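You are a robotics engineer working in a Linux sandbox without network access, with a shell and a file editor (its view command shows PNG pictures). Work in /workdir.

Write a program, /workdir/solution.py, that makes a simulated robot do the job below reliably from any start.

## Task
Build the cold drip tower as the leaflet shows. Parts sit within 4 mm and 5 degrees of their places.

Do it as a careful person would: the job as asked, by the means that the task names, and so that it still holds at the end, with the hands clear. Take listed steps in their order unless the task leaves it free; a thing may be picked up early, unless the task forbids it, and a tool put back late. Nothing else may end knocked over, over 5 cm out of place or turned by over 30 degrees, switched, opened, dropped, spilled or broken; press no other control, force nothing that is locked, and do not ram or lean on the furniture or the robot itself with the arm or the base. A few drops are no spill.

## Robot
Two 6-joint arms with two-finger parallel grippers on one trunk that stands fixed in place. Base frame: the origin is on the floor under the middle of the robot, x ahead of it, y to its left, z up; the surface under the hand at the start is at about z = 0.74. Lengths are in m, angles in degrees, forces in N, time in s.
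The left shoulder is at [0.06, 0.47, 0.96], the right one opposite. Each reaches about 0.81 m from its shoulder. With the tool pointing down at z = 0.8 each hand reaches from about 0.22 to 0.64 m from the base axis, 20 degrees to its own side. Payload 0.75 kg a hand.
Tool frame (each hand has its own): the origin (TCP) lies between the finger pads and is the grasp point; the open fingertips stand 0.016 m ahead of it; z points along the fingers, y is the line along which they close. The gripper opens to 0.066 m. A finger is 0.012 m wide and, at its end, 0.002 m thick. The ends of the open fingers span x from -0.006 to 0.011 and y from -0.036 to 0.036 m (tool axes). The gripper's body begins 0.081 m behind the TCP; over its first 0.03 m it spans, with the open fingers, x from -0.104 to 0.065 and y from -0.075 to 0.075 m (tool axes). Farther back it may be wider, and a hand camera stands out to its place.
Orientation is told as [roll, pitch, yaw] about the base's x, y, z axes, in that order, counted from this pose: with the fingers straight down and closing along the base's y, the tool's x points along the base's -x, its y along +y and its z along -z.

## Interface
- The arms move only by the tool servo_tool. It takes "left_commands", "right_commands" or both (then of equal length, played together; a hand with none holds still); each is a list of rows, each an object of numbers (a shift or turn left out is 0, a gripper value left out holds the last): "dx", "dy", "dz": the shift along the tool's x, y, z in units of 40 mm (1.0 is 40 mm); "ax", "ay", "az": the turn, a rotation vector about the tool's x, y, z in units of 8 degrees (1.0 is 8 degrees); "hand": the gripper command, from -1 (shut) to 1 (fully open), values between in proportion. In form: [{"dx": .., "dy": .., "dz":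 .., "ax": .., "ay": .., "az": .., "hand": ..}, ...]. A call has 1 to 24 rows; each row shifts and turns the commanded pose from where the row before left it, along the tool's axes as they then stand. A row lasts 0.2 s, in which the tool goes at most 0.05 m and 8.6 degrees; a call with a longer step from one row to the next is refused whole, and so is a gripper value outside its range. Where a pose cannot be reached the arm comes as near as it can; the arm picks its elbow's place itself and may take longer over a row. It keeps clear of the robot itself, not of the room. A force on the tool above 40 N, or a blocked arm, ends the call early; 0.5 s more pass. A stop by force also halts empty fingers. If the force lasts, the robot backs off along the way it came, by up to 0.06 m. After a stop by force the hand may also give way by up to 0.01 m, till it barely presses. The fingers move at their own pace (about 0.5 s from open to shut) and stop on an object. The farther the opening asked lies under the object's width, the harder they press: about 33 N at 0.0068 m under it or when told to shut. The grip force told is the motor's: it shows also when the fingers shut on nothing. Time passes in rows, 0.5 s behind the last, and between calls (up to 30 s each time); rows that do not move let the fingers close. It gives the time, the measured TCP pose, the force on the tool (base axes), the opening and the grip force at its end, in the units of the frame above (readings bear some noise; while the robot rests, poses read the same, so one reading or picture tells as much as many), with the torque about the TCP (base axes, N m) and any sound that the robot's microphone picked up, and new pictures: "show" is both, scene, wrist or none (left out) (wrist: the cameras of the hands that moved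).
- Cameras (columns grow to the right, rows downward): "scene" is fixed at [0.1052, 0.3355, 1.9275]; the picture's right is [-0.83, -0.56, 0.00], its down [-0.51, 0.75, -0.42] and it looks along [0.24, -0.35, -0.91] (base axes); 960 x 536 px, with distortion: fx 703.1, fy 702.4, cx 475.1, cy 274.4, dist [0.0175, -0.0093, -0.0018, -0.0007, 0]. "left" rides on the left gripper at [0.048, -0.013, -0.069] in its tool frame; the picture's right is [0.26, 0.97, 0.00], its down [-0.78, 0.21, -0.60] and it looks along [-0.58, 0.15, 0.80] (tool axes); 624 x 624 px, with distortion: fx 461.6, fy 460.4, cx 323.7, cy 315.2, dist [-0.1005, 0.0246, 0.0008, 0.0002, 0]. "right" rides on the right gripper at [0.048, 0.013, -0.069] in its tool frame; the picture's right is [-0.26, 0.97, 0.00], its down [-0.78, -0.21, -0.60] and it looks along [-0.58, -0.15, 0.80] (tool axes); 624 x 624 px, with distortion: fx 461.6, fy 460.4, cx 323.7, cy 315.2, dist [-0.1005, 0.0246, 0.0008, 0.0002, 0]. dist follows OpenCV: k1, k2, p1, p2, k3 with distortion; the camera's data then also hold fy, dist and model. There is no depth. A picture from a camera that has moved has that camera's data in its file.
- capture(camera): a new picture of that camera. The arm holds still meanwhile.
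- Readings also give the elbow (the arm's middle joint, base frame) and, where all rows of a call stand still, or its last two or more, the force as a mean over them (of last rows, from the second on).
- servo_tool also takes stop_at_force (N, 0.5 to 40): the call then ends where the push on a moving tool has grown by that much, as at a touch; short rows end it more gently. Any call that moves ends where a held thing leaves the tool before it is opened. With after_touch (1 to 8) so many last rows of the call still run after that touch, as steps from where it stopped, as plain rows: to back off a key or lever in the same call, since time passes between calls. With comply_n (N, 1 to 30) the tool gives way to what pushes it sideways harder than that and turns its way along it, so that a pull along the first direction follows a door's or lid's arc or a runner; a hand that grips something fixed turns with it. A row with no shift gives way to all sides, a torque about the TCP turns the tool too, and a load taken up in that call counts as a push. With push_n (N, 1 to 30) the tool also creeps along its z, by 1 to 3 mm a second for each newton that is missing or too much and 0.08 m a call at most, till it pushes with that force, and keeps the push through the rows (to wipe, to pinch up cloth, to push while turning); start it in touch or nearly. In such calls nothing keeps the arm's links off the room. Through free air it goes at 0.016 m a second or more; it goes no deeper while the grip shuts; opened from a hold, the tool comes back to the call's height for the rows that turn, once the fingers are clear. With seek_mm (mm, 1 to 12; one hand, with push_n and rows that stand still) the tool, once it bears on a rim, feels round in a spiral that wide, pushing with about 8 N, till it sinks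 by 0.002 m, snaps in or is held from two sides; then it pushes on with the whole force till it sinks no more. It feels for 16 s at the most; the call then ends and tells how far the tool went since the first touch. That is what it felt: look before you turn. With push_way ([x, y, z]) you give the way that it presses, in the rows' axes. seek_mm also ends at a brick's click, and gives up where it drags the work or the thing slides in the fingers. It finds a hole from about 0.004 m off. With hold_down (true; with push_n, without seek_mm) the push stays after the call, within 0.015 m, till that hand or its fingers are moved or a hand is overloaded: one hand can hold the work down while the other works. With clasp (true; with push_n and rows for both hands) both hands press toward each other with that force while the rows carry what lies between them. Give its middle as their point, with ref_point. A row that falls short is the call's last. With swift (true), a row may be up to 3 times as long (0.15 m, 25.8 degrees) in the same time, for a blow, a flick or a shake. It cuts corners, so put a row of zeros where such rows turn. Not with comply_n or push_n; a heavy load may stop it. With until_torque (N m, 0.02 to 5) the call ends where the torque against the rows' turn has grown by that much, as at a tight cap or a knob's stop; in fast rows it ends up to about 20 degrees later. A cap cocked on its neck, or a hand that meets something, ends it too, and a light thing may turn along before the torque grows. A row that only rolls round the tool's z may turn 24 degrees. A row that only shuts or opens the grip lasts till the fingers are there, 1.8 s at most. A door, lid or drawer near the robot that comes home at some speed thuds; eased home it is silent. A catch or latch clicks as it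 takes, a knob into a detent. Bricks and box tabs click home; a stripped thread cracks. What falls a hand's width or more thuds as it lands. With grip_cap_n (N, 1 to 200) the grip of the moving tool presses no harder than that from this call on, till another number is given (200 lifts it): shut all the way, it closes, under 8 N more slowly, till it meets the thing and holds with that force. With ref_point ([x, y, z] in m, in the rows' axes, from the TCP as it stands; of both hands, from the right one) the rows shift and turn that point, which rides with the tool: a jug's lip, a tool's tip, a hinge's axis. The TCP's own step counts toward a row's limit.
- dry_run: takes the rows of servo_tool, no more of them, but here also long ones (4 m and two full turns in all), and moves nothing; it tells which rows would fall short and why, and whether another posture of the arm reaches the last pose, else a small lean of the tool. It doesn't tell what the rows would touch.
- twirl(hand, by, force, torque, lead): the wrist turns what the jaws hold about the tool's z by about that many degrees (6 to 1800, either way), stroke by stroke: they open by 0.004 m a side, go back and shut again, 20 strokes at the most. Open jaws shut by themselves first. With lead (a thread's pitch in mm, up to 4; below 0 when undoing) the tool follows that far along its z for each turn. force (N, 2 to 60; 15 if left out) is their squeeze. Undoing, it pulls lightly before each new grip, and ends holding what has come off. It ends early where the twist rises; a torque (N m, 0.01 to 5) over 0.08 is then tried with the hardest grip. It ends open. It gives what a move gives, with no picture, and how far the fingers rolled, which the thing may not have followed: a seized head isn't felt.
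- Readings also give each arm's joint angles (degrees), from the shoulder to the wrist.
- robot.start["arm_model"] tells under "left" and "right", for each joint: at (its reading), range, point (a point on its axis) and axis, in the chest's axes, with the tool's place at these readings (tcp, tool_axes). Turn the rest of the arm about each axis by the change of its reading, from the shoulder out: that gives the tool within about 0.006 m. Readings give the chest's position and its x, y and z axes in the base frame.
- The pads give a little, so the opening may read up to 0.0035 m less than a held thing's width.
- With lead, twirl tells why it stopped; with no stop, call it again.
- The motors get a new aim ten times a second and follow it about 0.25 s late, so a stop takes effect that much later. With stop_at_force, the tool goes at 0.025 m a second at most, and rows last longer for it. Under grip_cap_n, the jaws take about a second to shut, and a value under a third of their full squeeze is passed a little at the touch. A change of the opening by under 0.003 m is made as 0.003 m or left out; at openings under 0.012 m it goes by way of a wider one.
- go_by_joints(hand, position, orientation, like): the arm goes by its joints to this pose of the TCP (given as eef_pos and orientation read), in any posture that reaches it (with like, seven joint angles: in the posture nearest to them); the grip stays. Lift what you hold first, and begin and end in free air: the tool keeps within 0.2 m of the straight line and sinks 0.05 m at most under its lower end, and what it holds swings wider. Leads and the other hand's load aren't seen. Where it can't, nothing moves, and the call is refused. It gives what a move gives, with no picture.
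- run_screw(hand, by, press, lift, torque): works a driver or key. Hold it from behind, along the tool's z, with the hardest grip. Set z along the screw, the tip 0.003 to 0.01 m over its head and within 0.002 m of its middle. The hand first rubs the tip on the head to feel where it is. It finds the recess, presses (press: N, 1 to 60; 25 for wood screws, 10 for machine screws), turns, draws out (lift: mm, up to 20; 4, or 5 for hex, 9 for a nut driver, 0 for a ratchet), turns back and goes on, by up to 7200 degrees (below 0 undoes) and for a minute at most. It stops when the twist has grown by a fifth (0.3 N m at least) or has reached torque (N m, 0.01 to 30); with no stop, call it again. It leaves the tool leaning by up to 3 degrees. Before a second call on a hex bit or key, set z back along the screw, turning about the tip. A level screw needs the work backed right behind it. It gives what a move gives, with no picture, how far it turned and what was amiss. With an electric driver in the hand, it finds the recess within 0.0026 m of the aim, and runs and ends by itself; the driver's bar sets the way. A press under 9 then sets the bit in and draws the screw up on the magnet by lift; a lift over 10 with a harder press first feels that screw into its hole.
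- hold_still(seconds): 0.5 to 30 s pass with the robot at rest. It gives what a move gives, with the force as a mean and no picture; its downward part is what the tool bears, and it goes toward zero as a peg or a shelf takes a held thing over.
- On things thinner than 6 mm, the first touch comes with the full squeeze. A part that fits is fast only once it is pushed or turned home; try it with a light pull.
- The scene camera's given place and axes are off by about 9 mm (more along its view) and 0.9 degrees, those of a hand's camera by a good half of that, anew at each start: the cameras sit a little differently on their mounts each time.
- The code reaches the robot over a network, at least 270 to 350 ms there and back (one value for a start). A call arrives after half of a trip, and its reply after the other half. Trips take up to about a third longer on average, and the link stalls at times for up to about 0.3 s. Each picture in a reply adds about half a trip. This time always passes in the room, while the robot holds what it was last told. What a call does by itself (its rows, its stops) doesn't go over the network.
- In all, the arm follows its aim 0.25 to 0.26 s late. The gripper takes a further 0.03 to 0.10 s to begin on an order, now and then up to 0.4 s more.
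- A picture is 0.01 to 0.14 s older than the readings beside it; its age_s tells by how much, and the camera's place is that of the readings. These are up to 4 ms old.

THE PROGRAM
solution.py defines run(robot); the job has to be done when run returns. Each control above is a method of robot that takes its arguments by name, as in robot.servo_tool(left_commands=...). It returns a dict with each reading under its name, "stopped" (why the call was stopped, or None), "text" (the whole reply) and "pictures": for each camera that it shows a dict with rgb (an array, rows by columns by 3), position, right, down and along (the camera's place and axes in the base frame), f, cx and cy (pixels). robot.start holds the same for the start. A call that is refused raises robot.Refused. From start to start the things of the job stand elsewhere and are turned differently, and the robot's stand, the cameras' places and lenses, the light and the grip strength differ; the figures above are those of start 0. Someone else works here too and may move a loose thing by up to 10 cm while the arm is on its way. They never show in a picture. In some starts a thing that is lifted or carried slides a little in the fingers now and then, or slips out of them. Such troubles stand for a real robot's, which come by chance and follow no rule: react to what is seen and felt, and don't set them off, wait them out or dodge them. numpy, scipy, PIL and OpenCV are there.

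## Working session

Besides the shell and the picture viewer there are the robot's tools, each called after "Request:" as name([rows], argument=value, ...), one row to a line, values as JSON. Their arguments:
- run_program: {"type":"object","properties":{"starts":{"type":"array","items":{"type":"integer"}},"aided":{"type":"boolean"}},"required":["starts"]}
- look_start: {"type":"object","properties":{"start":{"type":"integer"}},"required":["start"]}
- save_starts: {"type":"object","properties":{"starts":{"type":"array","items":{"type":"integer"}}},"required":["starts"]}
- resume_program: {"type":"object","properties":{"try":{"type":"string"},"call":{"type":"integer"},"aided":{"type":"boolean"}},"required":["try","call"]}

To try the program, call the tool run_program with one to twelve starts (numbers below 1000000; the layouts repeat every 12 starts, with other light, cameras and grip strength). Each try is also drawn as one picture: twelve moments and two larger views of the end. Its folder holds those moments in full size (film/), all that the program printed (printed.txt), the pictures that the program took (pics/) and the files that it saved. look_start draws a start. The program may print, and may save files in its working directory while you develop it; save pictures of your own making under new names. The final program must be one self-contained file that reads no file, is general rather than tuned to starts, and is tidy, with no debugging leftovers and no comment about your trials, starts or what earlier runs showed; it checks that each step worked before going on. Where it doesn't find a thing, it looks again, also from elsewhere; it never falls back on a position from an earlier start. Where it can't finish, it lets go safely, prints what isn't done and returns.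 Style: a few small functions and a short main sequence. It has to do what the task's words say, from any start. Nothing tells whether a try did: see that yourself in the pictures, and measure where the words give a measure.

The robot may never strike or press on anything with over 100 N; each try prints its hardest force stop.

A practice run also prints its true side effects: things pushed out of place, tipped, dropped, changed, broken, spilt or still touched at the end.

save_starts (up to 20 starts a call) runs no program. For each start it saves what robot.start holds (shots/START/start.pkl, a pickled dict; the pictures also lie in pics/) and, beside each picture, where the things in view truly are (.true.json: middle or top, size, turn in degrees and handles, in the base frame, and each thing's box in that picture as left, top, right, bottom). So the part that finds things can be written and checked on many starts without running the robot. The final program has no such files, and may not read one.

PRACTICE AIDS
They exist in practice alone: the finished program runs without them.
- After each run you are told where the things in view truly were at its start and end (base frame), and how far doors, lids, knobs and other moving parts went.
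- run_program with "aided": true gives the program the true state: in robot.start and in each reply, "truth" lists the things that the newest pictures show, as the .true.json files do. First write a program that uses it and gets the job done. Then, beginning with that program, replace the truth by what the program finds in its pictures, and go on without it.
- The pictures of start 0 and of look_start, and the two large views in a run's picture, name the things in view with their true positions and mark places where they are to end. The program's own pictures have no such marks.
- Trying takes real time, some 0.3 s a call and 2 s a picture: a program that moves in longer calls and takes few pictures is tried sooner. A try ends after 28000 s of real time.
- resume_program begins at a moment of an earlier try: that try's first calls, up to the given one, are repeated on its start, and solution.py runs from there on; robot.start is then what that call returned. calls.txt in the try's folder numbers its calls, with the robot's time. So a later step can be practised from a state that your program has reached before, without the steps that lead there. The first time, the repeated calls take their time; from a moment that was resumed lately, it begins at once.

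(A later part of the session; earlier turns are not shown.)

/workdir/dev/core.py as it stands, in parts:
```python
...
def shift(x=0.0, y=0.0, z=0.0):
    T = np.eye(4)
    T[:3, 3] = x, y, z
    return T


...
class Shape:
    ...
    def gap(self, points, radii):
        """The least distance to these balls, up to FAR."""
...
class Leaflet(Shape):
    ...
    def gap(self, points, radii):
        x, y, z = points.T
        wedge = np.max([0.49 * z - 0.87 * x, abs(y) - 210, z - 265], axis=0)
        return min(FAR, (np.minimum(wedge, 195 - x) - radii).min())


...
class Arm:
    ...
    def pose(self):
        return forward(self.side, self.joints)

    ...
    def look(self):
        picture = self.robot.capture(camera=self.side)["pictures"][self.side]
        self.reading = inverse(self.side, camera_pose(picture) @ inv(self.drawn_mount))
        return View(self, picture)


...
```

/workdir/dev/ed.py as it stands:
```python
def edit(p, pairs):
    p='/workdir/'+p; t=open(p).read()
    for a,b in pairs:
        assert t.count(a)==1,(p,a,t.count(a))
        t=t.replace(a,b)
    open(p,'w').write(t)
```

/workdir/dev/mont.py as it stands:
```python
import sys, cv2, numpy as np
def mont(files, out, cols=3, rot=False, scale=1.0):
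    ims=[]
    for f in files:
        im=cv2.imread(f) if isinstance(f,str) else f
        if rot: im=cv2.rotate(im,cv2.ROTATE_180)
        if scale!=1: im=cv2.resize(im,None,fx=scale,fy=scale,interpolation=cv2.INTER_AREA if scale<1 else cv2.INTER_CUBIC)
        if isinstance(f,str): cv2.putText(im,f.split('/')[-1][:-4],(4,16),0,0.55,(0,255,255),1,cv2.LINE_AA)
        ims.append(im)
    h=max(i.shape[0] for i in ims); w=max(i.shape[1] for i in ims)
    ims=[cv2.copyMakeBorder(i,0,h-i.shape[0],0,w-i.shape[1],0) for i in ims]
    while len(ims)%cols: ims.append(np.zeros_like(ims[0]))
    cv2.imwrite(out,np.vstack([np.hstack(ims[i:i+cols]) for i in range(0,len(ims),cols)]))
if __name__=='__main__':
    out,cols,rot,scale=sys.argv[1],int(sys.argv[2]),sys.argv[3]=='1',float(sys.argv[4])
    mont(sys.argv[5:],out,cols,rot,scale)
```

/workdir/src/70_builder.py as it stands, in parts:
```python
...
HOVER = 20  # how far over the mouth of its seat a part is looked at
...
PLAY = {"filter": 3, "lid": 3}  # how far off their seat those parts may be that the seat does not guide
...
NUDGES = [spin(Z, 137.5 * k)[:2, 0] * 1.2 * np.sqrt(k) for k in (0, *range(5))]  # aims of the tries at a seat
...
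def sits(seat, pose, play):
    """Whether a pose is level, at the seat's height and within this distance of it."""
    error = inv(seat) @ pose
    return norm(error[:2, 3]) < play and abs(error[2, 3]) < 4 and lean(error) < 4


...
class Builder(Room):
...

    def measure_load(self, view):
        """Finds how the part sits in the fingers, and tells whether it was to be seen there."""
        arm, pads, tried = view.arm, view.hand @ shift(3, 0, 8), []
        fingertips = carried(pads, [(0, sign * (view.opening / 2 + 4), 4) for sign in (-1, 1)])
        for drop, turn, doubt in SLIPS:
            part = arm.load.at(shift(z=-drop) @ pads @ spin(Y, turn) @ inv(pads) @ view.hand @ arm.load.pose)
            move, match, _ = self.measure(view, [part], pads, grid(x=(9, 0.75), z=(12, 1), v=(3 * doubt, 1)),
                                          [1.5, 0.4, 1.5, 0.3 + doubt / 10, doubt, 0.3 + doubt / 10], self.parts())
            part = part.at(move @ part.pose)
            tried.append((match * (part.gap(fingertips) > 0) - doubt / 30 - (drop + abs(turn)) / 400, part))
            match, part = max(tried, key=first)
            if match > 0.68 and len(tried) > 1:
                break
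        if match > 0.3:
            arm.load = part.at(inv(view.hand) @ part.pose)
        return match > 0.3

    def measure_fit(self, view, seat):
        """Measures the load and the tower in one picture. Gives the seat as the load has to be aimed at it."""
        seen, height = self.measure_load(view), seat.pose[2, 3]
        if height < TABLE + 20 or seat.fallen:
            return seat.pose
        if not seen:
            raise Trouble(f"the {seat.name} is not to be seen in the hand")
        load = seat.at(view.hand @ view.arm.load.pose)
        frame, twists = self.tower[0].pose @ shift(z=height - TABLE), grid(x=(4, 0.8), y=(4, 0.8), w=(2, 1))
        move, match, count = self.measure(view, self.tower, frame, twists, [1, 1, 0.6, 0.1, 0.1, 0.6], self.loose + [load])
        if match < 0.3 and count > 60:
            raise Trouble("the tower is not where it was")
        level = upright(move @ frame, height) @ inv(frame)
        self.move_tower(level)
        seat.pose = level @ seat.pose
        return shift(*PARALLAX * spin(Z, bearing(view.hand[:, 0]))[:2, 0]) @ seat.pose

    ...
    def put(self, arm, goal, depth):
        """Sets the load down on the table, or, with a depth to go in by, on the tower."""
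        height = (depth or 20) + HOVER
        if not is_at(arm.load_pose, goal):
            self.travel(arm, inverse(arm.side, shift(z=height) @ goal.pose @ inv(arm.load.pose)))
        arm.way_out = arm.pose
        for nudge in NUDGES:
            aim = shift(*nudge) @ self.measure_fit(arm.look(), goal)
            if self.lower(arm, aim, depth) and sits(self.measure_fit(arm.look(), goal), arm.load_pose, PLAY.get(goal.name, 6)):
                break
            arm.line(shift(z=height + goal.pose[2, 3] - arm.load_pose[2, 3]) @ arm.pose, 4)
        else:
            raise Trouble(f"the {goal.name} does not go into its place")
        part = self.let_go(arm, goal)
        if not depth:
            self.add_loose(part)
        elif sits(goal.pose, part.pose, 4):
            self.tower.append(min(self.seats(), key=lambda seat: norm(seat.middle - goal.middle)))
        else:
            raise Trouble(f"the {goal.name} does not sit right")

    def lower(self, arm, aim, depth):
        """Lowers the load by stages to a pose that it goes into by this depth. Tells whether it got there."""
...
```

```bash
cd /workdir; cat src/50_calibration.py src/60_room.py; cat dev/build.py; cat dev/spy.py; cat dev/ev.py
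```

```text
# ---------------------------------------------------------------- calibration

FLEX = np.array([0, 0, 0.01, 0.35, 0.12, 0])  # degrees per N m that the readings miss


def measure_mount(arm, views):
    """Finds the camera's place on the hand from the fingers' outline."""
    camera, fits = arm.drawn_mount, []
    for view in views:
        view.camera, view.free[3:-3, 3:-3] = camera, 1
    for depth in range(-26, 27, 2):
        fingers = Part("fingers", shift(*depth * camera[:3, 2]))
        start, _ = scan(views, [fingers], camera, grid(x=(16, 0.5), y=(16, 0.5)))
        move, match, _ = fit(views, [fingers], camera, [6, 6, 6, 0.3, 0.3, 0.3], start=start)
        fits.append((match, inv(move @ fingers.pose) @ camera))
    match, arm.rough_mount = max(fits, key=first)
    arm.mount = arm.rough_mount
    for view in views:
        view.locate()
    if match < 0.6:
        raise Trouble(f"the {arm.side} camera does not show the fingers")


def sight_base(view, base):
    """The base in the camera's axes as one picture shows it, or None."""
    start, _ = scan([view], [base], base.pose, grid(x=(50, 2.5), y=(50, 2.5), z=(18, 6)))
    move, _, _ = fit([view], [base], base.pose, [30, 30, 30, 4, 4, 1], reaches=(10, 7, 4), start=start)
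    base = best_turn([view], base.at(move @ base.pose))
    move, match, count = fit([view], [base], base.pose, [10, 10, 10, 3, 3, 5])
    return inv(view.camera) @ move @ base.pose if match > 0.5 and count > 200 else None


def solve_calibration(arms, sightings, base):
    """Sets the arms' errors so that the (view, base in camera axes) pairs agree. Gives the base and those that do."""
    if min(sum(view.arm is arm for view, _ in sightings) for arm in arms) < 4:
        raise Trouble("too few pictures agree on the base")
    doubt = np.tile(np.r_[1.5, 1.5, 1.5, 1.5, 2, 3, 0.01, 0.03, 0.05, 0.2, 0.1, 0.01, [0.25] * 6], len(arms))

    def errors(x):
        for arm, own in zip(arms, (x[3:] * doubt).reshape(-1, 18)):
            arm.zero, arm.flex, arm.mount = own[:6], FLEX + own[6:12], twist(own[12:]) @ arm.rough_mount
        found, misfit = base.pose @ shift(*x[:2]) @ spin(Z, x[2]), []
        for view, seen in sightings:
            arm = view.arm
            error = inv(found) @ forward(arm.side, arm.true_joints(view.reading)) @ arm.mount @ seen
            error = error @ spin(Z, -120 * np.round(bearing(error[:, 0]) / 120))
            misfit.append(untwist(error) / [0.3, 0.3, 0.4, 0.2, 0.2, 0.25])
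        return np.r_[np.ravel(misfit), x[3:], x[:3] / 15]

    x = least_squares(errors, np.zeros(3 + len(doubt)), loss="soft_l1", f_scale=2, max_nfev=25).x
    misfit = norm(errors(x)[:6 * len(sightings)].reshape(-1, 6))
    return base.at(base.pose @ shift(*x[:2]) @ spin(Z, x[2])), list(itertools.compress(sightings, misfit < 6))


def calibrate_on(base, arms, views):
    """Finds the arms' errors and the base's place; each round sights the base from a better guess."""
    for last_round in (False, True):
        sightings = [(view, seen) for view in facing(views, base) if (seen := sight_base(view, base)) is not None]
        base, sightings = solve_calibration(arms, sightings, base)
        if last_round:
            base, _ = solve_calibration(arms, sightings, base)
        for view in views:
            view.locate()
    return base


# ---------------------------------------------------------------- finding ways and grasps

BACK = 65  # how far short of a part the hand looks at it
RISE = 35  # how far a part is lifted straight up
# Per part: the grasp's distance from its axis, the fingertips' height, the depth between them, the width there.
GRIPS = {"carafe": (0, 63, 10, 52.5), "pillar": (0, 76, 12, 22), "shelf": (50, 2.5, 6, 30), "chamber": (0, 48, 12, 58),
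         "filter": (0, 53.5, 6, 14), "flask": (0, 75.5, 7, 55), "lid": (0, 18, 6, 18)}
# How a fallen part lies: the lean of its axis and the height of its middle.
FALLEN = {"carafe": (90, 38), "pillar": (90, 11), "chamber": (90, 29), "filter": (105, 15), "flask": (54, 43)}


def rests(name, fallen, levels=(0,)):
    """The poses in which a part stands, or lies on its side, at these heights over the table."""
    poses = [np.eye(4)]
    if fallen:
        tilt, height = FALLEN[name]
        poses = [shift(z=height) @ spin(Z, heading) @ spin(Y, tilt) @ shift(z=-SHAPES[name].height / 2)
                 for heading in range(0, 360, 15)]
    return [shift(z=TABLE + level) @ pose for level in levels for pose in poses]


def box(*spans):
    return list(itertools.product(*(np.linspace(low, high, int((high - low) / 17) + 2) for low, high in spans)))


@functools.cache
def hand_balls(opening):
    """Centres and radii of balls that cover the hand (tool axes)."""
    fingers = [np.linspace(*finger(opening, sign, back)[i:i + 2], 4)
               for sign in (-1, 1) for back in (0, 6, 13, 21, 30, 40, 50, 60, 68) for i in (0, 2)]
    body = (box((-22, 22), (opening / 2 + 7, opening / 2 + 30), (-78, -54)) + box((-22, 32), (0, 75), (-102, -78)) +
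            box((-25, 25), (0, 25), (-140, -105)) + box((-104, -50), (0, 22), (-132, -100)) +
            box((42, 66), (0, 23), (-90, -65)))
    body = np.unique(np.vstack([body, np.array(body) * [1, -1, 1]]), axis=0)
    wrist = np.linspace([0, 0, -150], [0, 0, -200], 3)
    return np.vstack([*fingers, body, wrist]), np.repeat([0, 4, 42], [4 * len(fingers), len(body), len(wrist)])


def grasps(part):
    """Tool poses in the part's axes, each with its cost. The table leaves less depth for a part that lies."""
    out, tips, depth, width = GRIPS[part.name]
    tilts, best = (-10, 0, 10, 20, 30, 38, 46, 54, 62, 70), 8
    if part.fallen:
        tilts, best, depth = (*tilts, 78, 90, 105, -60, -75, -90, -105), 58, min(depth, width / 4)
    for tilt, heading in itertools.product(tilts, (0, 180) if out else (0,)):
        height = tips + depth * np.cos(np.radians(tilt)) + 5.6 * abs(np.sin(np.radians(tilt)))
        yield tool_pose((out, 0, height), heading, tilt) @ shift(-3.3, 0, depth - 16), (abs(tilt) - best)**2 / (20 if out else 50) + 6 * (tilt < 0)


def approach_opening(name):
    return min(OPEN, GRIPS[name][3] + 17)


def release_opening(name):
    return min(OPEN, GRIPS[name][3] + 10)


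def shortened(way, clear):
    """The stops of a way after its start, without those that can be skipped."""
    if len(way) == 1:
        return []
    far = next((i for i in range(len(way) - 1, 1, -1) if clear(way[0], way[i])), 1)
    return [way[far]] + shortened(way[far:], clear)


class Room:
    """What stands on the table, and how the arms get about in it."""

    def __init__(self):
        self.tower, self.loose, self.fixtures = [], [], []
        self.near_corner, self.far_corner = np.full(2, np.inf), np.full(2, -np.inf)  # of where parts have stood
        self.dice = np.random.default_rng(0)

    def parts(self, but=()):
        return [part for part in self.tower + self.loose + self.fixtures if part not in but]

    def furniture_gaps(self, points, radii):
        """Gaps to the table, to the robot's stand, and to what may stand or jut out beside the parts' stretch."""
        x, y, z = points.T
        aside = np.maximum(self.near_corner[1] - y, y - self.far_corner[1])
        table = z - np.where(aside < np.where(y > 0, 180, 130), TABLE - 8, 890)
        stand = np.hypot((x - 180).clip(0), (z - 855).clip(0)) - 8
        wall = np.hypot((600 - x).clip(0), np.maximum(380 - abs(y), 70 - aside).clip(0))
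        return [min(FAR, (gap - radii).min()) for gap in (table, stand, wall)]

    def gaps(self, arm, q, opening, load=None):
        """The gap between the arm in this posture and each thing."""
        _, elbow, wrist, tool = links(arm.side, q)
        centres, radii = hand_balls(round(opening))
        points = [carried(tool, centres), np.linspace(elbow[:3, 3], wrist[:3, 3], 8)]
        points = np.vstack(points + ([carried(tool, load.surface)] if load else []))
        radii = np.r_[radii, [45] * 8, np.zeros(len(points) - len(radii) - 8)]
        return np.array(self.furniture_gaps(points, radii) + [part.gap(points, radii) for part in self.parts()])

    def route(self, arm, goal):
        """Postures by which the arm gets to the goal clear of everything. Ways grow at random from both ends until
        two meet; the longer that takes, the less room they need."""
        def state(q):
            tool = forward(arm.side, q)
            return tool[:3, 3], self.gaps(arm, q, arm.opening, arm.load), lean(tool @ arm.load.pose) if arm.load else 0

        def free(q):
            here, gaps, tipped = state(q)
            need = np.min([room - 2 + 0.2 * care * norm(here - end) for end, room, _ in ends], axis=0)
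            return (gaps >= np.minimum(need, 12 + 36 * care)).all() and tipped < max(end[2] for end in ends) + 25 - 15 * care

        def clear(a, b):
            path = np.linspace(a, b, int(stride(arm.side, a, b) / 12) + 2)
            return all(free(q) for start in (4, 0, 2, 6, 1, 3, 5, 7) for q in path[start::8])

        ends, own, other = (state(arm.joints), state(goal)), [[arm.joints]], [[goal]]
        for attempt in range(1500):
            care, spread = 0.995**attempt, min(attempt, 50)
            way = own[int(len(own) * self.dice.random()**2)]
            step = shift(*self.dice.normal([0, 0, 50], [spread, spread, 40]) * self.dice.uniform(0.3, 1.5))
            bend = twist(np.r_[0, 0, 0, self.dice.normal(0, [0.02, 0.12, 0.2]) * spread])
            via = inverse(arm.side, step @ forward(arm.side, way[-1]) @ bend) if attempt else way[-1]
            if not attempt or slack(via) > 0 and clear(way[-1], via):
                own.append(way + [via])
                back = min(other, key=lambda way: stride(arm.side, way[-1], via))
                if clear(via, back[-1]):
                    return shortened((own[-1] + back[::-1])[::-1 if attempt % 2 else 1], clear)
            own, other = other, own
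        raise Trouble(f"no free way for the {arm.side} arm")

    def viewpoints(self, arm, target, distances, tilts, turns=(0, -20, 20, -40, 40), rolls=(0,)):
        """Free postures in which the hand's camera has the target just beyond the fingertips."""
        heading = bearing(target - SHOULDER[arm.side])
        for tilt, turn, distance, roll in itertools.product(tilts, turns, distances, rolls):
            tool = tool_pose((0, 0, 0), heading + turn, tilt, roll)
            q = inverse(arm.side, shift(*(target - carried(tool @ arm.mount @ spin(X, 11), [0, 0, distance]))) @ tool)
            if slack(q) > 5 and self.gaps(arm, q, OPEN).min() > 25:
                yield q

    def reach(self, arm, part, grasp, opening, rise):
        """The cost of this grasp on the part, and the part with its axes turned to the best side for it."""
        options, best = [], (np.inf, part)
        for turn in range(0, 360, 120 if part.shape.turns else 15):
            turned = part.at(part.pose @ spin(Z, turn))
            tool = turned.pose @ grasp
            if slack(inverse(arm.side, tool)) > 0:
                poses = tool, tool @ shift(z=-BACK / 2), tool @ shift(z=-BACK), shift(z=rise) @ tool
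                path = np.array([inverse(arm.side, T) for T in poses])
                least = min(map(slack, path))
                if least > 0 and np.ptp(path, axis=0).max() < 40:
                    options.append((max(0, 16 - least)**2 / 6 + 0.04 * abs(path[0, [3, 5]]).sum(), turned, path))
        for cost, turned, path in sorted(options, key=first):
            if cost < best[0]:
                gaps = np.min([self.gaps(arm, q, opening) for q in path], axis=0)
                cost += ((15 - gaps).clip(0)**2).sum() / 5 if gaps.min() > 2 and gaps[0] > 9 else np.inf
                best = min(best, (cost, turned), key=first)
        return best

    def spots(self, name, sides, fallen, shun=0):
        """Free places on the table for a part; first come those handy for these arms and beyond shun from the tower."""
        rated, chosen, turns = [], [], (0, 30, 60, 90) if SHAPES[name].turns else (0,)
        lanes = [np.arange(low, high, 20) for low, high in zip(self.near_corner, self.far_corner)]
        for x, y, rest, turn in itertools.product(*lanes, rests(name, fallen)[::2], turns):
            spot = Part(name, shift(x, y) @ rest @ spin(Z, turn))
            points, far = spot.surface, max(norm(SHOULDER[side][:2] - [x, y]) for side in sides)
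            if far < 680 and (points[:, :2] > np.maximum(self.near_corner, [230, -np.inf])).all() and \
                    points[:, 1].max() < self.far_corner[1]:
                gap = min(part.gap(points) for part in self.parts())
                if gap > 10:
                    rated.append((abs(far - 470) - 2.5 * gap + 5 * max(0, shun - norm(self.tower[0].local(points)).min()), spot))
        for _, spot in sorted(rated, key=first):
            alike = (other.middle for other in chosen if np.allclose(other.pose[:, Z], spot.pose[:, Z]))
            if len(chosen) < (24 if fallen else 6) and all(norm(spot.middle - middle) > 35 for middle in alike):
                chosen.append(spot)
        return chosen


import sys,glob
"""build.py [tail files...]: src/*.py (+ tails) -> solution.py"""
t=''.join(open(f).read() for f in sorted(glob.glob('/workdir/src/*.py')))
open('/workdir/dev/core.py','w').write(t)
for f in sys.argv[1:]: t+='\n\n'+open(f).read()
open('/workdir/solution.py','w').write(t.rstrip()+'\n')
import pickle, time, traceback, sys, os
np.set_printoptions(linewidth=200, suppress=True, precision=1)
TRACE = open('trace.txt', 'w', buffering=1); T0 = time.time()
def log(*a): print('[%d %ds c%ds]' % (len(SPY.calls), time.time() - T0, time.process_time()), *a, file=TRACE)
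class Spy:
    def __init__(s, robot):
        s.robot, s.start, s.Refused, s.calls, s.last = robot, robot.start, robot.Refused, [], robot.start
    def __getattr__(s, name):
        def call(**kw):
            r = getattr(s.robot, name)(**kw)
            s.calls.append((name, kw, {k: v for k, v in r.items() if k not in ('pictures', 'text')}))
            odd = [l for l in r['text'].split('\n') if l.strip() and 'joints allow' not in l and not l.startswith(('left_', 'right_', 'chest', 'time'))]
            if name != 'capture' and (r.get('stopped') or any(w in r['text'] for w in ('short', 'sound', 'heard', 'thud', 'click', 'reach'))): log('!!', name, r.get('stopped'), odd[:6])
            s.last = r
            return r
        return call
VIEWS = []; TAG = []
def wrap(owner, name, after=None, before=None):
    f = getattr(owner, name) if not isinstance(owner, dict) else owner[name]
    def g(*a, **k):
        if before: before(*a, **k)
        r = f(*a, **k)
        if after: after(r, *a, **k)
        return r
    if isinstance(owner, dict): owner[name] = g
    else: setattr(owner, name, g)
def looked(v, self):
    r = SPY.last; p = dict(r['pictures'][self.side])
    p['rgb'] = cv2.imencode('.png', p['rgb'])[1]
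    VIEWS.append(dict(side=self.side, pic=p, reading=v.reading, opening=v.opening, truth=r.get('truth'), call=len(SPY.calls), tag=TAG.pop() if TAG else sys._getframe(2).f_code.co_name,
                      cal=(self.zero.copy(), self.flex.copy(), self.mount.copy(), self.drawn_mount.copy()), measures=[]))
    v.number = len(VIEWS) - 1
wrap(Arm, 'look', looked)
def measured(r, self, view, parts, frame, twists, spread, others):
    who = sys._getframe(2).f_code.co_name.replace('measure_fit', 'measure_tower'); pack = lambda L: [(p.name, p.pose.copy()) for p in L]
    VIEWS[view.number]['measures'].append(dict(who=who, parts=pack(parts), frame=frame, twists=twists if len(twists) < 9 else twists[[0, -1]], spread=spread, others=pack(others), result=r))
    log('  view', view.number, who, parts[-1].name, untwist(inv(frame) @ r[0] @ frame), 'match %.2f n %d' % r[1:])
wrap(Builder, 'measure', measured)
def where(p): return '%s %s%s' % (p.name, p.pose[:3, 3].round(), ' LYING %.0f %.0f' % (lean(p.pose), bearing(p.pose[:, 2])) if p.fallen else '')
wrap(Builder, 'plan', lambda r, *a: log('PLAN', r[0].side, 'tilt %.0f' % (180 - lean(r[1])), where(r[2]), 'hd %.0f' % bearing(-(r[2].pose @ r[1])[:, 0]), '->', where(r[3]), 'hd %.0f' % bearing(-(r[3].pose @ r[1])[:, 0]), 'final' if r[4] else 'RELAY'))
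wrap(Builder, 'lower', lambda r, self, arm, aim, depth: (log('  lowered', r, untwist(inv(aim) @ arm.pose @ arm.load.pose), 'F', SPY.calls[-1][2].get(arm.side + '_force')), r and depth and TAG.append('lower')))
wrap(globals(), 'sits', lambda r, seat, pose, play: log('  sits' if r else '  NOT SITTING', play, untwist(inv(seat) @ pose)))
wrap(Builder, 'find_loose', lambda r, self, views, names, fallen: (fallen or self.missing) and log('FOUND', fallen, 'missing', list(self.missing.elements()), '; '.join(map(where, self.tower[:1] + self.fixtures[:1] + self.loose))))
wrap(globals(), 'refine', lambda r, views, *a: sys._getframe(2).f_code.co_name in ('find_loose',) and log('  close look', where(r[1]), '%.2f' % r[0], len(views)))
wrap(Builder, 'find_at_seat', lambda r, self, *a: log('AT SEAT', len(self.tower), list(self.missing.elements())))
wrap(Builder, 'free_hand', None, lambda *a: log('FREE HAND'))
wrap(Arm, 'grip', lambda r, self, o: log('    grip %.1f force %s' % (self.opening, SPY.last[self.side + '_finger_force'])) if o == 0 else None)
wrap(globals(), 'solve_calibration', lambda r, arms, S, *a: log('CAL', len(r[1]), len(S), [(x.zero, x.mount[:3, 3]) for x in arms]))
_init = Trouble.__init__
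def _trouble(self, *a): log('TROUBLE', *a); _init(self, *a)
Trouble.__init__ = _trouble
_run = run
def run(robot):
    global SPY
    SPY = Spy(robot)
    try: _run(SPY)
    except Exception: log(traceback.format_exc()); print(traceback.format_exc()[-400:])
    finally:
        log('END'); pickle.dump((VIEWS, SPY.calls), open('log.pkl', 'wb'))
"""ev.py prefix: compact digest: per PLAN with problems"""
import sys,glob,re
for d in sorted(glob.glob(f'/workdir/runs/{sys.argv[1]}*')):
    L=open(d+'/trace.txt').read().split('\n')
    print('==',d.split('/')[-1],L[-2][:24],'plans',sum('PLAN' in l for l in L))
    plan='';acc=[];view='';shown=0
    def flush():
        global shown
        if acc and (len(acc)>1 or acc[0][0]!='b'):
            shown+=1
            if shown<int(sys.argv[2]) if len(sys.argv)>2 else shown<7: print('  ',re.sub(r'\s+',' ',plan)[:118],'::',' '.join(acc)[:260])
    for l in L:
        m=re.search(r'view (\d+)',l)
        if m: view=m.group(1)
        if 'PLAN' in l: flush(); acc=[]; plan='v'+view+' '+l[l.index('PLAN')+5:].replace('.','').replace('tilt ','t')
        if 'lowered False' in l: acc.append('b')
        if 'NOT SITTING' in l: acc.append('N'+re.sub(r'\s+',' ',l[l.index('SITTING')+7:]))
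        if 'TROUBLE' in l: acc.append('T(v%s c%s):'%(view,l[1:].split()[0])+l[l.index('TROUBLE')+8:][:52]+';')
    flush()
```

```bash
cd /workdir; ls runs | tail -30; python3 dev/ev.py 021 8
```

```text
017_start30
018_start40
018_start44
019_start41
019_start42
019_start43
019_start45
019_start46
019_start47
019_start48
019_start49
019_start50
019_start51
020_start49
021_start52
021_start53
021_start54
021_start55
021_start56
021_start57
021_start58
021_start59
021_start60
021_start61
021_start62
021_start63
022_start12
022_start15
022_start17
022_start19
== 021_start52 [378 1243s c242s] END plans 3
   v right t20 carafe [ 403 -181 740] hd 45 -> carafe [524 -24 762] hd 51 final :: T(v27 c86):the carafe is not to be seen in the hand; b
   v32 right t20 carafe [ 416 -296 740] hd -0 -> carafe [524 -24 762] hd 51 final :: T(v49 c148):the carafe is not to be seen in the hand; b b b b b b T(v56 c196):the carafe does not go into its place; b b b b b b T(v63 c233):the carafe does not go into its place; b b b b b b T(v70 c265):the carafe does not go into its place;
   v74 right t30 carafe [ 408 -266 737] hd -15 -> carafe [524 -24 762] hd 51 final :: T(v91 c327):the carafe has slipped in the right hand; T(v91 c376):the carafe is out of reach;
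== 021_start53 [646 1442s c193s] END plans 18
   v53 left t30 pillar [557 218 752] hd -30 -> pillar [460 -63 762] hd -46 final :: T(v56 c229):the pillar has slipped in the left hand;
   v102 left t38 pillar [561 162 752] hd -15 -> pillar [459 -63 874] hd -46 final :: b b b b b
== 021_start54 [399 1132s c158s] END plans 13
== 021_start55 [534 1320s c178s] END plans 15
   v57 right t30 filter [ 406 -169 740] hd 75 -> filter [460 20 880] hd 57 final :: T(v58 c232):the filter is not where it was;
   v83 left t20 pillar [543 351 752] hd -15 -> pillar [412 -24 874] hd -48 final :: T(v86 c339):the pillar has not come up with the hand; T(v88 c342):the pillar has slipped in the left hand;
== 021_start56 [436 1185s c170s] END plans 13
   v44 left t10 shelf [332 230 740] hd 65 -> shelf [505 27 862] hd -74 final :: N 6 [-1.7 -0.6 4.2 -0.2 0. -0.1]
== 021_start57 [431 1106s c148s] END plans 13
== 021_start58 [461 1233s c174s] END plans 14
   v79 left t10 shelf [332 416 740] hd 108 -> shelf [473 33 974] hd -66 final :: T(v81 c341):the shelf is not where it was;
== 021_start59 [526 1303s c176s] END plans 17
== 021_start60 [495 1372s c246s] END plans 9
   v37 left t38 pillar [531 99 752] hd -60 -> pillar [507 -70 762] hd -56 final :: T(v39 c154):the pillar has slipped in the left hand;
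   v60 left t10 pillar [530 210 752] hd -30 -> pillar [345 -47 740] hd -60 RELAY :: N 6 [ 3.4 -0.2 4.4 -0.1 -0.4 0.2]
   v80 right t20 chamber [ 682 -410 740] hd -0 -> chamber [ 542 -123 862] hd 34 final :: T(v83 c320):the chamber has slipped in the right hand; T(v83 c354):the chamber is out of reach; T(v83 c382):the chamber is out of reach; T(v83 c410):the chamber is out of reach; T(v83 c438):the chamber is out of reach; T(v83 c465):the chamber is out of reach; 
== 021_start61 [535 1346s c179s] END plans 14
   v78 left t20 pillar [384 174 752] hd -45 -> pillar [377 -11 874] hd -64 final :: N 6 [ 6.7 1.9 2.3 0.9 -3.6 0.1] b b b b b T(v88 c383):the pillar does not go into its place;
== 021_start62 [531 1334s c183s] END plans 18
== 021_start63 [483 1267s c175s] END plans 13
   v81 left t10 pillar [590 188 752] hd -30 -> pillar [448 66 874] hd -43 final :: N 4 [ 4.2 1.5 -1. 0.5 0. 0. ] T(v87 c352):the pillar does not sit right;
   v108 right t46 flask [ 568 -313 740] hd -60 -> flask [494 23 974] hd 47 final :: b b
```

```bash
cd /workdir; sed -n '/PLAN left tilt 38 pillar \[561/,/PLAN/p' runs/021_start53/trace.txt | cut -c1-170 | tail -50; echo; sed -n '/PLAN left tilt 20 pillar \[384/,/FREE HAND/p' runs/021_start61/trace.txt | cut -c1-170| tail -50
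```

```text
[413 1089s c156s] PLAN left tilt 38 pillar [561. 162. 752.] hd -15 -> pillar [459. -63. 874.] hd -46 final
[419 1097s c156s]   view 103 measure_part pillar [-0.5  0.1  0.  -0.1 -0.  -0. ] match 0.96 n 97
[421 1100s c157s]   view 104 measure_part pillar [-0.  -0.3  0.1  0.   0.   0. ] match 0.95 n 94
[425 1103s c157s]     grip 20.5 force 33.3
[428 1106s c157s]   view 105 measure_load pillar [ 6.7 -0.3  6.1  0.2 -0.  -0.1] match 0.88 n 74
[428 1106s c157s]   view 105 measure_load pillar [ 6.7 -0.3  6.1  0.1 -0.2 -0.1] match 0.89 n 75
[432 1114s c157s]   view 106 measure_load pillar [ 2.1 -0.2 -1.2 -0.1  0.   0.1] match 0.70 n 72
[432 1114s c158s]   view 106 measure_load pillar [ 0.6  0.   0.2  0.1  2.2 -0.1] match 0.70 n 72
[432 1114s c158s]   view 106 measure_tower pillar [ 2.2  0.4  0.6  0.   0.  -0.6] match 0.67 n 148
[435 1119s c158s]   lowered False [ 6.6 -2.4 15.1 -0.2 -1.9 -0.3] F [9.1, -12.0, 8.0]
[437 1122s c158s]   view 107 measure_load pillar [-2.   0.1  1.6 -0.2  0.   0.1] match 0.77 n 75
[437 1122s c158s]   view 107 measure_load pillar [-1.5  0.2  1.7  0.   3.9  0. ] match 0.71 n 71
[437 1123s c158s]   view 107 measure_tower pillar [-0.1 -0.1  0.7  0.   0.  -0. ] match 0.61 n 134
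[441 1128s c158s]   lowered False [ 2.5 -1.3  8.1 -0.3 -0.4  0. ] F [1.4, -3.4, 4.2]
[443 1132s c159s]   view 108 measure_load pillar [ 0.6 -0.  -0.6 -0.   0.   0. ] match 0.70 n 74
[443 1132s c159s]   view 108 measure_load pillar [-0.1  0.1  0.3  0.2  2.9 -0.1] match 0.81 n 72
[443 1132s c159s]   view 108 measure_tower pillar [ 0.2 -0.2  0.4  0.   0.  -0.2] match 0.59 n 155
[451 1140s c159s]   lowered False [ 4.9 -0.9 15.6 -0.2 -1.6 -0.1] F [10.4, -13.3, 6.4]
[453 1144s c159s]   view 109 measure_load pillar [ 1.7 -0.2 -1.4 -0.2  0.   0.2] match 0.70 n 71
[453 1144s c160s]   view 109 measure_load pillar [ 0.7 -0.  -0.4  0.   2.3 -0. ] match 0.78 n 69
[453 1144s c160s]   view 109 measure_tower pillar [ 0.   0.1  0.3 -0.   0.  -0.2] match 0.61 n 138
[461 1152s c160s]   lowered False [ 6.1  0.1 14.7  0.  -1.7 -0.1] F [9.0, -11.3, 11.1]
[463 1156s c160s]   view 110 measure_load pillar [-0.6 -0.   0.3 -0.2  0.   0.2] match 0.67 n 71
[463 1156s c160s]   view 110 measure_load pillar [-1.6  0.2  1.7  0.   4.1  0. ] match 0.88 n 69
[463 1157s c161s]   view 110 measure_tower pillar [-0.1  0.4  0.6 -0.  -0.   0.1] match 0.58 n 114
[467 1162s c161s]   lowered False [ 5.4 -1.1 15.3 -0.1 -1.4 -0.2] F [2.7, -3.3, 8.8]
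[469 1166s c161s]   view 111 measure_load pillar [ 0.4 -0.1 -0.3 -0.1  0.   0.1] match 0.81 n 69
[469 1166s c161s]   view 111 measure_load pillar [-0.   0.   0.2  0.1  1.7 -0.1] match 0.86 n 67
[469 1167s c162s]   view 111 measure_tower pillar [ 0.3  0.1  0.4 -0.  -0.   0. ] match 0.56 n 95
[472 1174s c162s]   lowered True [ 0.5 -0.7  1.6 -0.2 -0.1 -0.2] F [0.2, -0.9, 3.4]
[473 1176s c162s]   view 112 measure_load pillar [ 0.5 -0.  -0.5  0.   0.  -0. ] match 0.67 n 68
[473 1176s c162s]   view 112 measure_load pillar [-0.5  0.1  0.5  0.1  1.7 -0.1] match 0.73 n 68
[473 1176s c162s]   view 112 measure_load pillar [-1.4 -0.  -1.4  0.1  0.9 -0.1] match 0.48 n 70
[473 1176s c162s]   view 112 measure_load pillar [ 0.5 -0.  -0.2  0.1  0.5 -0.1] match 0.33 n 60
[473 1176s c162s]   view 112 measure_load pillar [-0.6 -0.1 -1.   0.1  0.5 -0.1] match 0.27 n 51
[473 1176s c162s]   view 112 measure_load pillar [ 1.  -0.1 -0.9 -0.1 12.9  0. ] match 0.67 n 69
[473 1176s c162s]   view 112 measure_load pillar [ -0.4   0.1   0.5   0.1 -12.   -0.2] match 0.70 n 67
[473 1176s c162s]   view 112 measure_load pillar [ 2.5  0.  -4.1 -0.4  8.8  0.2] match 0.37 n 84
[473 1176s c162s]   view 112 measure_load pillar [ 0.2  0.1 -1.7  0.4 -2.7 -1.3] match 0.54 n 54
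[473 1177s c163s]   view 112 measure_tower pillar [-0.1 -0.8  0.6  0.   0.   0.1] match 0.62 n 184
[473 1177s c163s]   sits 6 [-1.8 -1.7  1.5 -0.1 -0.  -0.3]
[477 1183s c163s]   view 113 measure_part pillar [ 0.2 -0.5 -0.1 -0.2  0.2  0. ] match 0.77 n 84
[477 1183s c163s]   sits 4 [ 0.4 -0.5 -0.1 -0.3 -0.   0. ]
[477 1186s c165s] PLAN left tilt 20 pillar [567. 106. 752.] hd -30 -> pillar [346.   2. 740.] hd -60 RELAY

[355 1025s c148s]   view 84 measure_load pillar [ 0.  0. -0. -0.  0.  0.] match 0.70 n 99
[355 1025s c148s]   view 84 measure_load pillar [-0.   0.   0.2  0.1  0.7 -0. ] match 0.71 n 99
[355 1026s c148s]   view 84 measure_tower pillar [-0.1  0.2  1.   0.  -0.1 -0.1] match 0.59 n 462
[358 1031s c148s]   lowered False [ 5.5  0.9 16.1  0.2 -1.5 -0.1] F [6.5, -8.2, 11.4]
[360 1035s c149s]   view 85 measure_load pillar [-0.1 -0.1 -0.2 -0.2  0.   0. ] match 0.60 n 99
[360 1036s c149s]   view 85 measure_load pillar [-0.   0.   0.3  0.1  1.9 -0. ] match 0.71 n 99
[360 1036s c149s]   view 85 measure_load pillar [ -6.5   0.2 -12.8   0.2   3.3  -0.1] match 0.57 n 99
[360 1037s c149s]   view 85 measure_load pillar [-0.6 -0.5 -1.2 -0.4  1.4  0.1] match 0.44 n 119
[360 1037s c149s]   view 85 measure_load pillar [-0.4 -0.3  0.5 -0.2  1.7  0. ] match 0.40 n 104
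[360 1037s c149s]   view 85 measure_load pillar [-0.8 -0.1 -0.4 -0.4 11.3  0. ] match 0.47 n 97
[360 1037s c149s]   view 85 measure_load pillar [-0.5  0.1  3.   0.7 -8.4 -0.4] match 0.62 n 100
[360 1038s c149s]   view 85 measure_load pillar [ 8.1 -0.2  3.8 -1.   5.6 -0.2] match 0.33 n 95
[360 1038s c149s]   view 85 measure_load pillar [ 5.1 -0.2  0.7  1.2 -6.1 -1.2] match 0.29 n 77
[360 1039s c150s]   view 85 measure_tower pillar [-0.1  0.1  0.9  0.  -0.1 -0.1] match 0.58 n 461
[363 1044s c150s]   lowered False [ 5.4  1.  15.8  0.3 -1.6  0.2] F [4.7, -7.4, 13.2]
[365 1049s c150s]   view 86 measure_load pillar [-0.1 -0.  -0.4 -0.3  0.   0.1] match 0.61 n 98
[365 1049s c150s]   view 86 measure_load pillar [-0.2  0.   0.2 -0.   1.9  0. ] match 0.70 n 99
[365 1049s c150s]   view 86 measure_load pillar [ -7.3   0.3 -12.3   0.2   3.4  -0. ] match 0.55 n 99
[365 1050s c150s]   view 86 measure_load pillar [-0.9 -0.3 -1.5 -0.5  1.2  0.1] match 0.46 n 115
[365 1050s c150s]   view 86 measure_load pillar [-0.6 -0.1 -0.  -0.4  1.4  0.1] match 0.41 n 98
[365 1050s c150s]   view 86 measure_load pillar [ 0.4 -0.1  0.2 -0.4 13.   0. ] match 0.57 n 99
[365 1050s c150s]   view 86 measure_load pillar [-0.3  0.   2.1  0.7 -8.8 -0.4] match 0.60 n 101
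[365 1050s c151s]   view 86 measure_load pillar [ 8.1 -0.2  3.9 -0.9  7.9 -0.2] match 0.35 n 97
[365 1051s c151s]   view 86 measure_load pillar [ 5.3 -0.1 -0.4  1.2 -5.2 -1.2] match 0.36 n 74
[365 1051s c151s]   view 86 measure_tower pillar [ 0.1 -0.2  0.7  0.1 -0.1 -0.1] match 0.60 n 457
[370 1057s c151s]   lowered False [ 5.1  1.4 16.1  0.4 -2.   0.3] F [4.0, -7.3, 11.9]
[372 1061s c151s]   view 87 measure_load pillar [ 0.1 -0.  -0.1 -0.   0.   0. ] match 0.61 n 98
[372 1061s c151s]   view 87 measure_load pillar [-0.   0.1  0.5  0.3  1.9 -0.1] match 0.70 n 99
[372 1061s c151s]   view 87 measure_load pillar [ -6.8   0.2 -12.8   0.4   2.8  -0.1] match 0.57 n 99
[372 1061s c151s]   view 87 measure_load pillar [-0.8 -0.3 -1.3 -0.3  1.   0.1] match 0.48 n 111
[372 1061s c151s]   view 87 measure_load pillar [-1.1 -0.3 -0.2 -0.3  1.6  0.1] match 0.41 n 94
[372 1061s c152s]   view 87 measure_load pillar [ 0.6 -0.1  0.5 -0.1 13.1 -0. ] match 0.56 n 99
[372 1061s c152s]   view 87 measure_load pillar [-0.2  0.1  2.5  0.9 -8.8 -0.5] match 0.59 n 101
[372 1061s c152s]   view 87 measure_load pillar [ 7.5 -0.1  3.3 -0.8  5.2 -0.1] match 0.35 n 95
[372 1061s c152s]   view 87 measure_load pillar [ 4.8 -0.1  0.1  1.3 -6.  -1.4] match 0.29 n 74
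[372 1062s c152s]   view 87 measure_tower pillar [ 0.1 -0.1  0.8  0.1 -0.   0. ] match 0.60 n 456
[378 1069s c152s]   lowered False [ 5.5  0.9 16.1  0.3 -1.7  0.1] F [5.2, -7.9, 11.5]
[380 1073s c152s]   view 88 measure_load pillar [ 0.2 -0.1 -0.2 -0.   0.   0. ] match 0.62 n 98
[380 1073s c152s]   view 88 measure_load pillar [-0.1  0.1  0.5  0.3  2.4 -0.1] match 0.71 n 99
[380 1073s c152s]   view 88 measure_load pillar [ -6.5   0.1 -13.8   0.4   2.8  -0.1] match 0.68 n 99
[380 1074s c153s]   view 88 measure_load pillar [-0.8 -0.3 -1.3 -0.2  1.6  0. ] match 0.45 n 113
[380 1074s c153s]   view 88 measure_load pillar [-0.6 -0.2 -0.2 -0.1  1.7  0. ] match 0.39 n 98
[380 1074s c153s]   view 88 measure_load pillar [ 0.6 -0.1  0.5 -0.1 13.5 -0. ] match 0.52 n 99
[380 1074s c153s]   view 88 measure_load pillar [-0.2  0.1  2.5  1.  -8.3 -0.6] match 0.57 n 101
[380 1074s c153s]   view 88 measure_load pillar [ 7.1 -0.2  4.  -0.8  7.8 -0.1] match 0.38 n 94
[380 1074s c153s]   view 88 measure_load pillar [ 4.8 -0.1  0.3  1.2 -6.8 -1.3] match 0.35 n 74
[380 1075s c153s]   view 88 measure_tower pillar [ 0.1 -0.1  0.9  0.  -0.   0. ] match 0.59 n 441
[382 1079s c153s]   lowered False [ 6.5  0.4 16.5  0.5 -1.8 -0.1] F [5.0, -6.5, 14.5]
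[383 1081s c153s] TROUBLE the pillar does not go into its place
[383 1081s c153s] FREE HAND
```

```bash
cd /workdir; cat dev/hb.py | head -60; cat dev/lib.py | head -60; cat dev/peg.py | head -40
```

```text
"""hb.py names: replays the in-hand measurement"""
from lib import *
import collections,os
TN={v:k for k,v in NAMES.items()}
HALF=dict(carafe=42,pillar=63,shelf=6,chamber=38,filter=34,flask=45,lid=15.5)
SEQ=pickle.load(open('/workdir/v/hb.pkl','rb'))
def view(d,arm):
    arm.reading,arm.opening=d['reading'],d['opening']; p=dict(d['pic']); p['rgb']=cv2.imdecode(p['rgb'],1)
    v=View(arm,p); v.rgb=p['rgb']; v.number=d['i']; v.tag=d['run'][-2:]+d['tag']; v.d=d; return v
class B0(Builder):
    def __init__(s): s.o=[]
    def parts(s,but=()): return s.o
def replay(names,B,verbose=False,only=None):
    R=collections.defaultdict(list); TL=[]
    for seq in SEQ:
        m=seq[0]['measures'][0]; name=m['parts'][0][0]
        if name not in names or only and not only(seq): continue
        arm=FakeArm(seq[0]['side'],seq[0]['cal']); n=0
        for k,d in enumerate(seq):
            v=view(d,arm); B.o=[Part(*x) for x in d['measures'][0]['others']]
            if k==0: arm.load=Part(name,inv(v.hand)@m['parts'][0][1])
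            B.measure_load(v); T=d['measures'][-1]
            if T['who']!='measure_tower': continue
            n+=1; tower=upright(T['result'][0]@T['frame'],T['frame'][2,3]); pose=v.hand@arm.load.pose
            cal=tower@shift(z=740-tower[2,3]); cal=cal@spin(Z,-120*round(bearing((inv(d['base'])@cal)[:,0])/120))@inv(d['base'])
            ts=[(carried(cal,np.array(t['centre'])*1000),t) for t in d['truth'] if t['name']==TN[name]]
            mid=carried(pose,[0,0,HALF[name]])
            if not ts: continue
            c,t=min(ts,key=lambda x:norm(x[0]-mid))
            if name=='shelf': c=c-16*(cal@spin(Z,t['yaw']+90))[:3,0]
            if norm(c-mid)>20: continue
            if t['tilt']>1:
                TL.append('%s %s/%d %s true %.1f got %.1f mid %.1f'%(name,d['run'][-2:],d['i'],d['tag'],t['tilt'],lean(pose),norm(c-mid))); continue
            foot=c-[0,0,HALF[name]]; h=spin(Z,-bearing(-v.hand[:,0]))[:3,:3]; e=h@(pose[:3,3]-foot)
            R[name+str(int(tower[2,3]//100)),d['tag'] if n<3 else 'later'].append((d['run'][-2:],d['i'],e))
            if verbose: print(d['run'],d['i'],d['tag'],e,'lean %.1f'%lean(pose),t['tilt'])
    for k,L in sorted(R.items()):
        E=np.array([l[2] for l in L]); r=norm(E[:,:2]-[-1,0]); w=np.argsort(-r)[:4]
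        print('%-9s%-6s'%k,'%3d'%len(L),'mean',E.mean(0).round(1),'sd',E.std(0).round(1),'>2.5: %d'%(r>2.5).sum(),' '.join('%s/%d(%.1f,%.1f)'%(L[j][0],L[j][1],*E[j,:2]) for j in w),flush=True)
    print(len(TL),'tilted;','; '.join(l for l in TL if abs(float(l.split()[4])-float(l.split()[6]))>1.2))
if __name__=='__main__': replay(sys.argv[1].split(','),B0())
"""offline helpers: load logs as View objects"""
import sys, pickle, glob
sys.path.insert(0,'/workdir/dev')
import core
from core import *
from mont import mont
class FakeArm:
    def __init__(s, side, cal):
        s.side=side; s.zero,s.flex,s.mount,s.drawn_mount=[np.array(c) for c in cal[:4]]
    true_joints=Arm.true_joints
def load(run):
    V,calls=pickle.load(open(glob.glob(f'/workdir/runs/{run}/log.pkl')[0],'rb'))[:2]
    arms={}; out=[]
    for i,d in enumerate(V):
        arm=FakeArm(d['side'],d['cal']); arms[d['side']]=arm
        arm.reading,arm.opening=d['reading'],d['opening']
        p=dict(d['pic']); p['rgb']=cv2.imdecode(p['rgb'],1)
        v=View(arm,p); v.rgb=p['rgb']; v.tag=d.get('tag'); v.truth=d['truth']; v.number=i; v.d=d
        out.append(v)
    return arms,out,calls
def truth(views):
    T={}
    for v in views:
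        for t in v.truth or []:
            if 'centre' not in t or 'yaw' not in t: continue
            c=np.array(t['centre'])*1000
            L=T.setdefault(t['name'],[])
            if not any(norm(c-o[0])<20 for o in L): L.append((c,t['yaw'],t))
    return T
def draw(v,parts=(),scale=1,others=(),rot=True,crop=None,mask=False,col=(0,255,0)):
    im=cv2.resize(v.rgb[...,::-1],None,fx=scale,fy=scale,interpolation=cv2.INTER_CUBIC)
    if mask: im=(im*(0.6+0.4*cv2.resize(v.free,None,fx=scale,fy=scale,interpolation=cv2.INTER_NEAREST))[...,None]).astype(np.uint8)
    for part in parts:
        e=v.visible([part],[p for p in list(parts)+list(others) if p is not part])
        e=e[v.shows(e[:,:3])]
        for p in (v.project(e[:,:3])+.5)*scale-.5:
            cv2.circle(im,(int(p[0]*16),int(p[1]*16)),12,col,-1,cv2.LINE_AA,4)
    if crop is not None:
        c=((v.project(np.array(crop[0],float))+.5)*scale).astype(int); h=int(crop[1]*scale)
        im=cv2.copyMakeBorder(im,h,h,h,h,0); c=np.clip(c,0,624*scale).astype(int); im=im[c[1]:c[1]+2*h,c[0]:c[0]+2*h]
    im=np.ascontiguousarray(im[::-1,::-1] if rot else im)
    cv2.putText(im,f'{getattr(v,"number","")} {getattr(v,"tag","") or ""}',(3,14),0,.5,(0,255,255),1,cv2.LINE_AA)
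    return im
np.set_printoptions(linewidth=200,suppress=True,precision=2)
NAMES={'glass carafe':'carafe','water flask':'flask','flask lid':'lid','white filter':'filter','grounds chamber':'chamber','walnut shelf':'shelf','walnut pillar':'pillar','tower base':'base','base':'base'}
def loadcal(run):
    arms,V,calls=load(run); cal,b=pickle.load(open('/workdir/v/cal.pkl','rb'))[run]
    for s,a in arms.items(): a.zero,a.flex,a.mount=cal[s]
    for v in V: v.locate()
    T=truth(V); c,yaw,_=T['tower base'][0]; D=b@inv(shift(c[0],c[1],740)@spin(Z,yaw+90))
    P=[]
    for name,L in T.items():
        if name in NAMES:
            for c,yaw,t in L:
                p=shift(c[0],c[1],t['foot_top_z'][0]*1000)@spin(Z,yaw+90)@shift(-16*(name=='walnut shelf'))
                P.append(Part(NAMES[name],D@p))
    return V,P

def measured(v,scale=1,crop=None,**k):
    parts=[];others=[]
from lib import *
from hb import B0
import pickle
for run in ('016_start36','016_start37','016_start38','018_start44','019_start49'):
    arms,V,calls=load(run); B=B0(); f=B.measure; R=[]
    def m(*a):
        x=f(*a); p=a[1][0].at(x[0]@a[1][0].pose); R.append('%.2f/%d z%d l%d'%(x[1],x[2],p.middle[2],lean(p.pose))); return x
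    B.measure=m; held=None
    for v in V:
        ms=[x for x in v.d['measures'] if x['who']=='measure_load']
        if not ms or ms[0]['parts'][0][0]!='pillar' or v.opening>12:
            held=None; continue
        if held is None: held=Part('pillar',inv(v.hand)@ms[0]['parts'][0][1])
        v.arm.load=held; B.o=[Part(*x) for x in ms[0]['others']]; R.clear()
        B.measure_load(v); held=v.arm.load; p=held.at(v.hand@held.pose)
        t=min([(np.array(t['centre'])*1000,t['tilt']) for t in v.truth if t['name']=='walnut pillar'],key=lambda t:norm(t[0]-p.middle))
        print(run[-2:],v.number,'open %.1f'%v.opening,'err',(p.middle-t[0]).round(),'lean %d/%d'%(lean(p.pose),t[1]),'tz',t[0][2],'|',' ; '.join(R))
```

```bash
cd /workdir; cp -r src src_v6; python3 - <<'E'
import sys; sys.path.insert(0,'dev')
from ed import edit
edit('src/70_builder.py',[
('''    def measure_load(self, view):
        """Finds how the part sits in the fingers, and tells whether it was to be seen there."""
''','''    def measure_load(self, view, jolted=False):
        """Finds how the part sits in the fingers, and tells whether it was to be seen there.
        A jolt makes it likelier that it has turned."""
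'''),
('''            tried.append((match * (part.gap(fingertips) > 0) - doubt / 30 - (drop + abs(turn)) / 400, part))
''','''            unlikely = doubt / (100 if jolted else 30) + (drop + abs(turn)) / 400
            tried.append((match * (part.gap(fingertips) > 0) - unlikely, part))
'''),
('def measure_fit(self, view, seat):','def measure_fit(self, view, seat, jolted=False):'),
('seen, height = self.measure_load(view), seat.pose[2, 3]','seen, height = self.measure_load(view, jolted), seat.pose[2, 3]'),
('''        height = (depth or 20) + HOVER
''','''        height, play = (depth or 20) + HOVER, PLAY.get(goal.name, 6)
'''),
('''        for nudge in NUDGES:
            aim = shift(*nudge) @ self.measure_fit(arm.look(), goal)
            if self.lower(arm, aim, depth) and sits(self.measure_fit(arm.look(), goal), arm.load_pose, PLAY.get(goal.name, 6)):
''','''        for attempt, nudge in enumerate(NUDGES):
            aim = shift(*nudge) @ self.measure_fit(arm.look(), goal, attempt > 0)
            if self.lower(arm, aim, depth) and sits(self.measure_fit(arm.look(), goal), arm.load_pose, play):
'''),
('elif sits(goal.pose, part.pose, 4):\n            self.tower.append(min','elif sits(goal.pose, part.pose, play + 1):\n            self.tower.append(min'),
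])
E
awk 'length>120 {print FILENAME":"FNR": "length}' src/*.py
```

```text
src/20_shapes.py:84: 121
src/20_shapes.py:89: 127
src/30_vision.py:141: 121
src/30_vision.py:149: 123
src/30_vision.py:186: 128
src/60_room.py:47: 147
src/60_room.py:105: 125
src/60_room.py:165: 129
src/70_builder.py:58: 127
src/70_builder.py:118: 133
src/70_builder.py:191: 131
src/70_builder.py:205: 121
src/70_builder.py:283: 123
```

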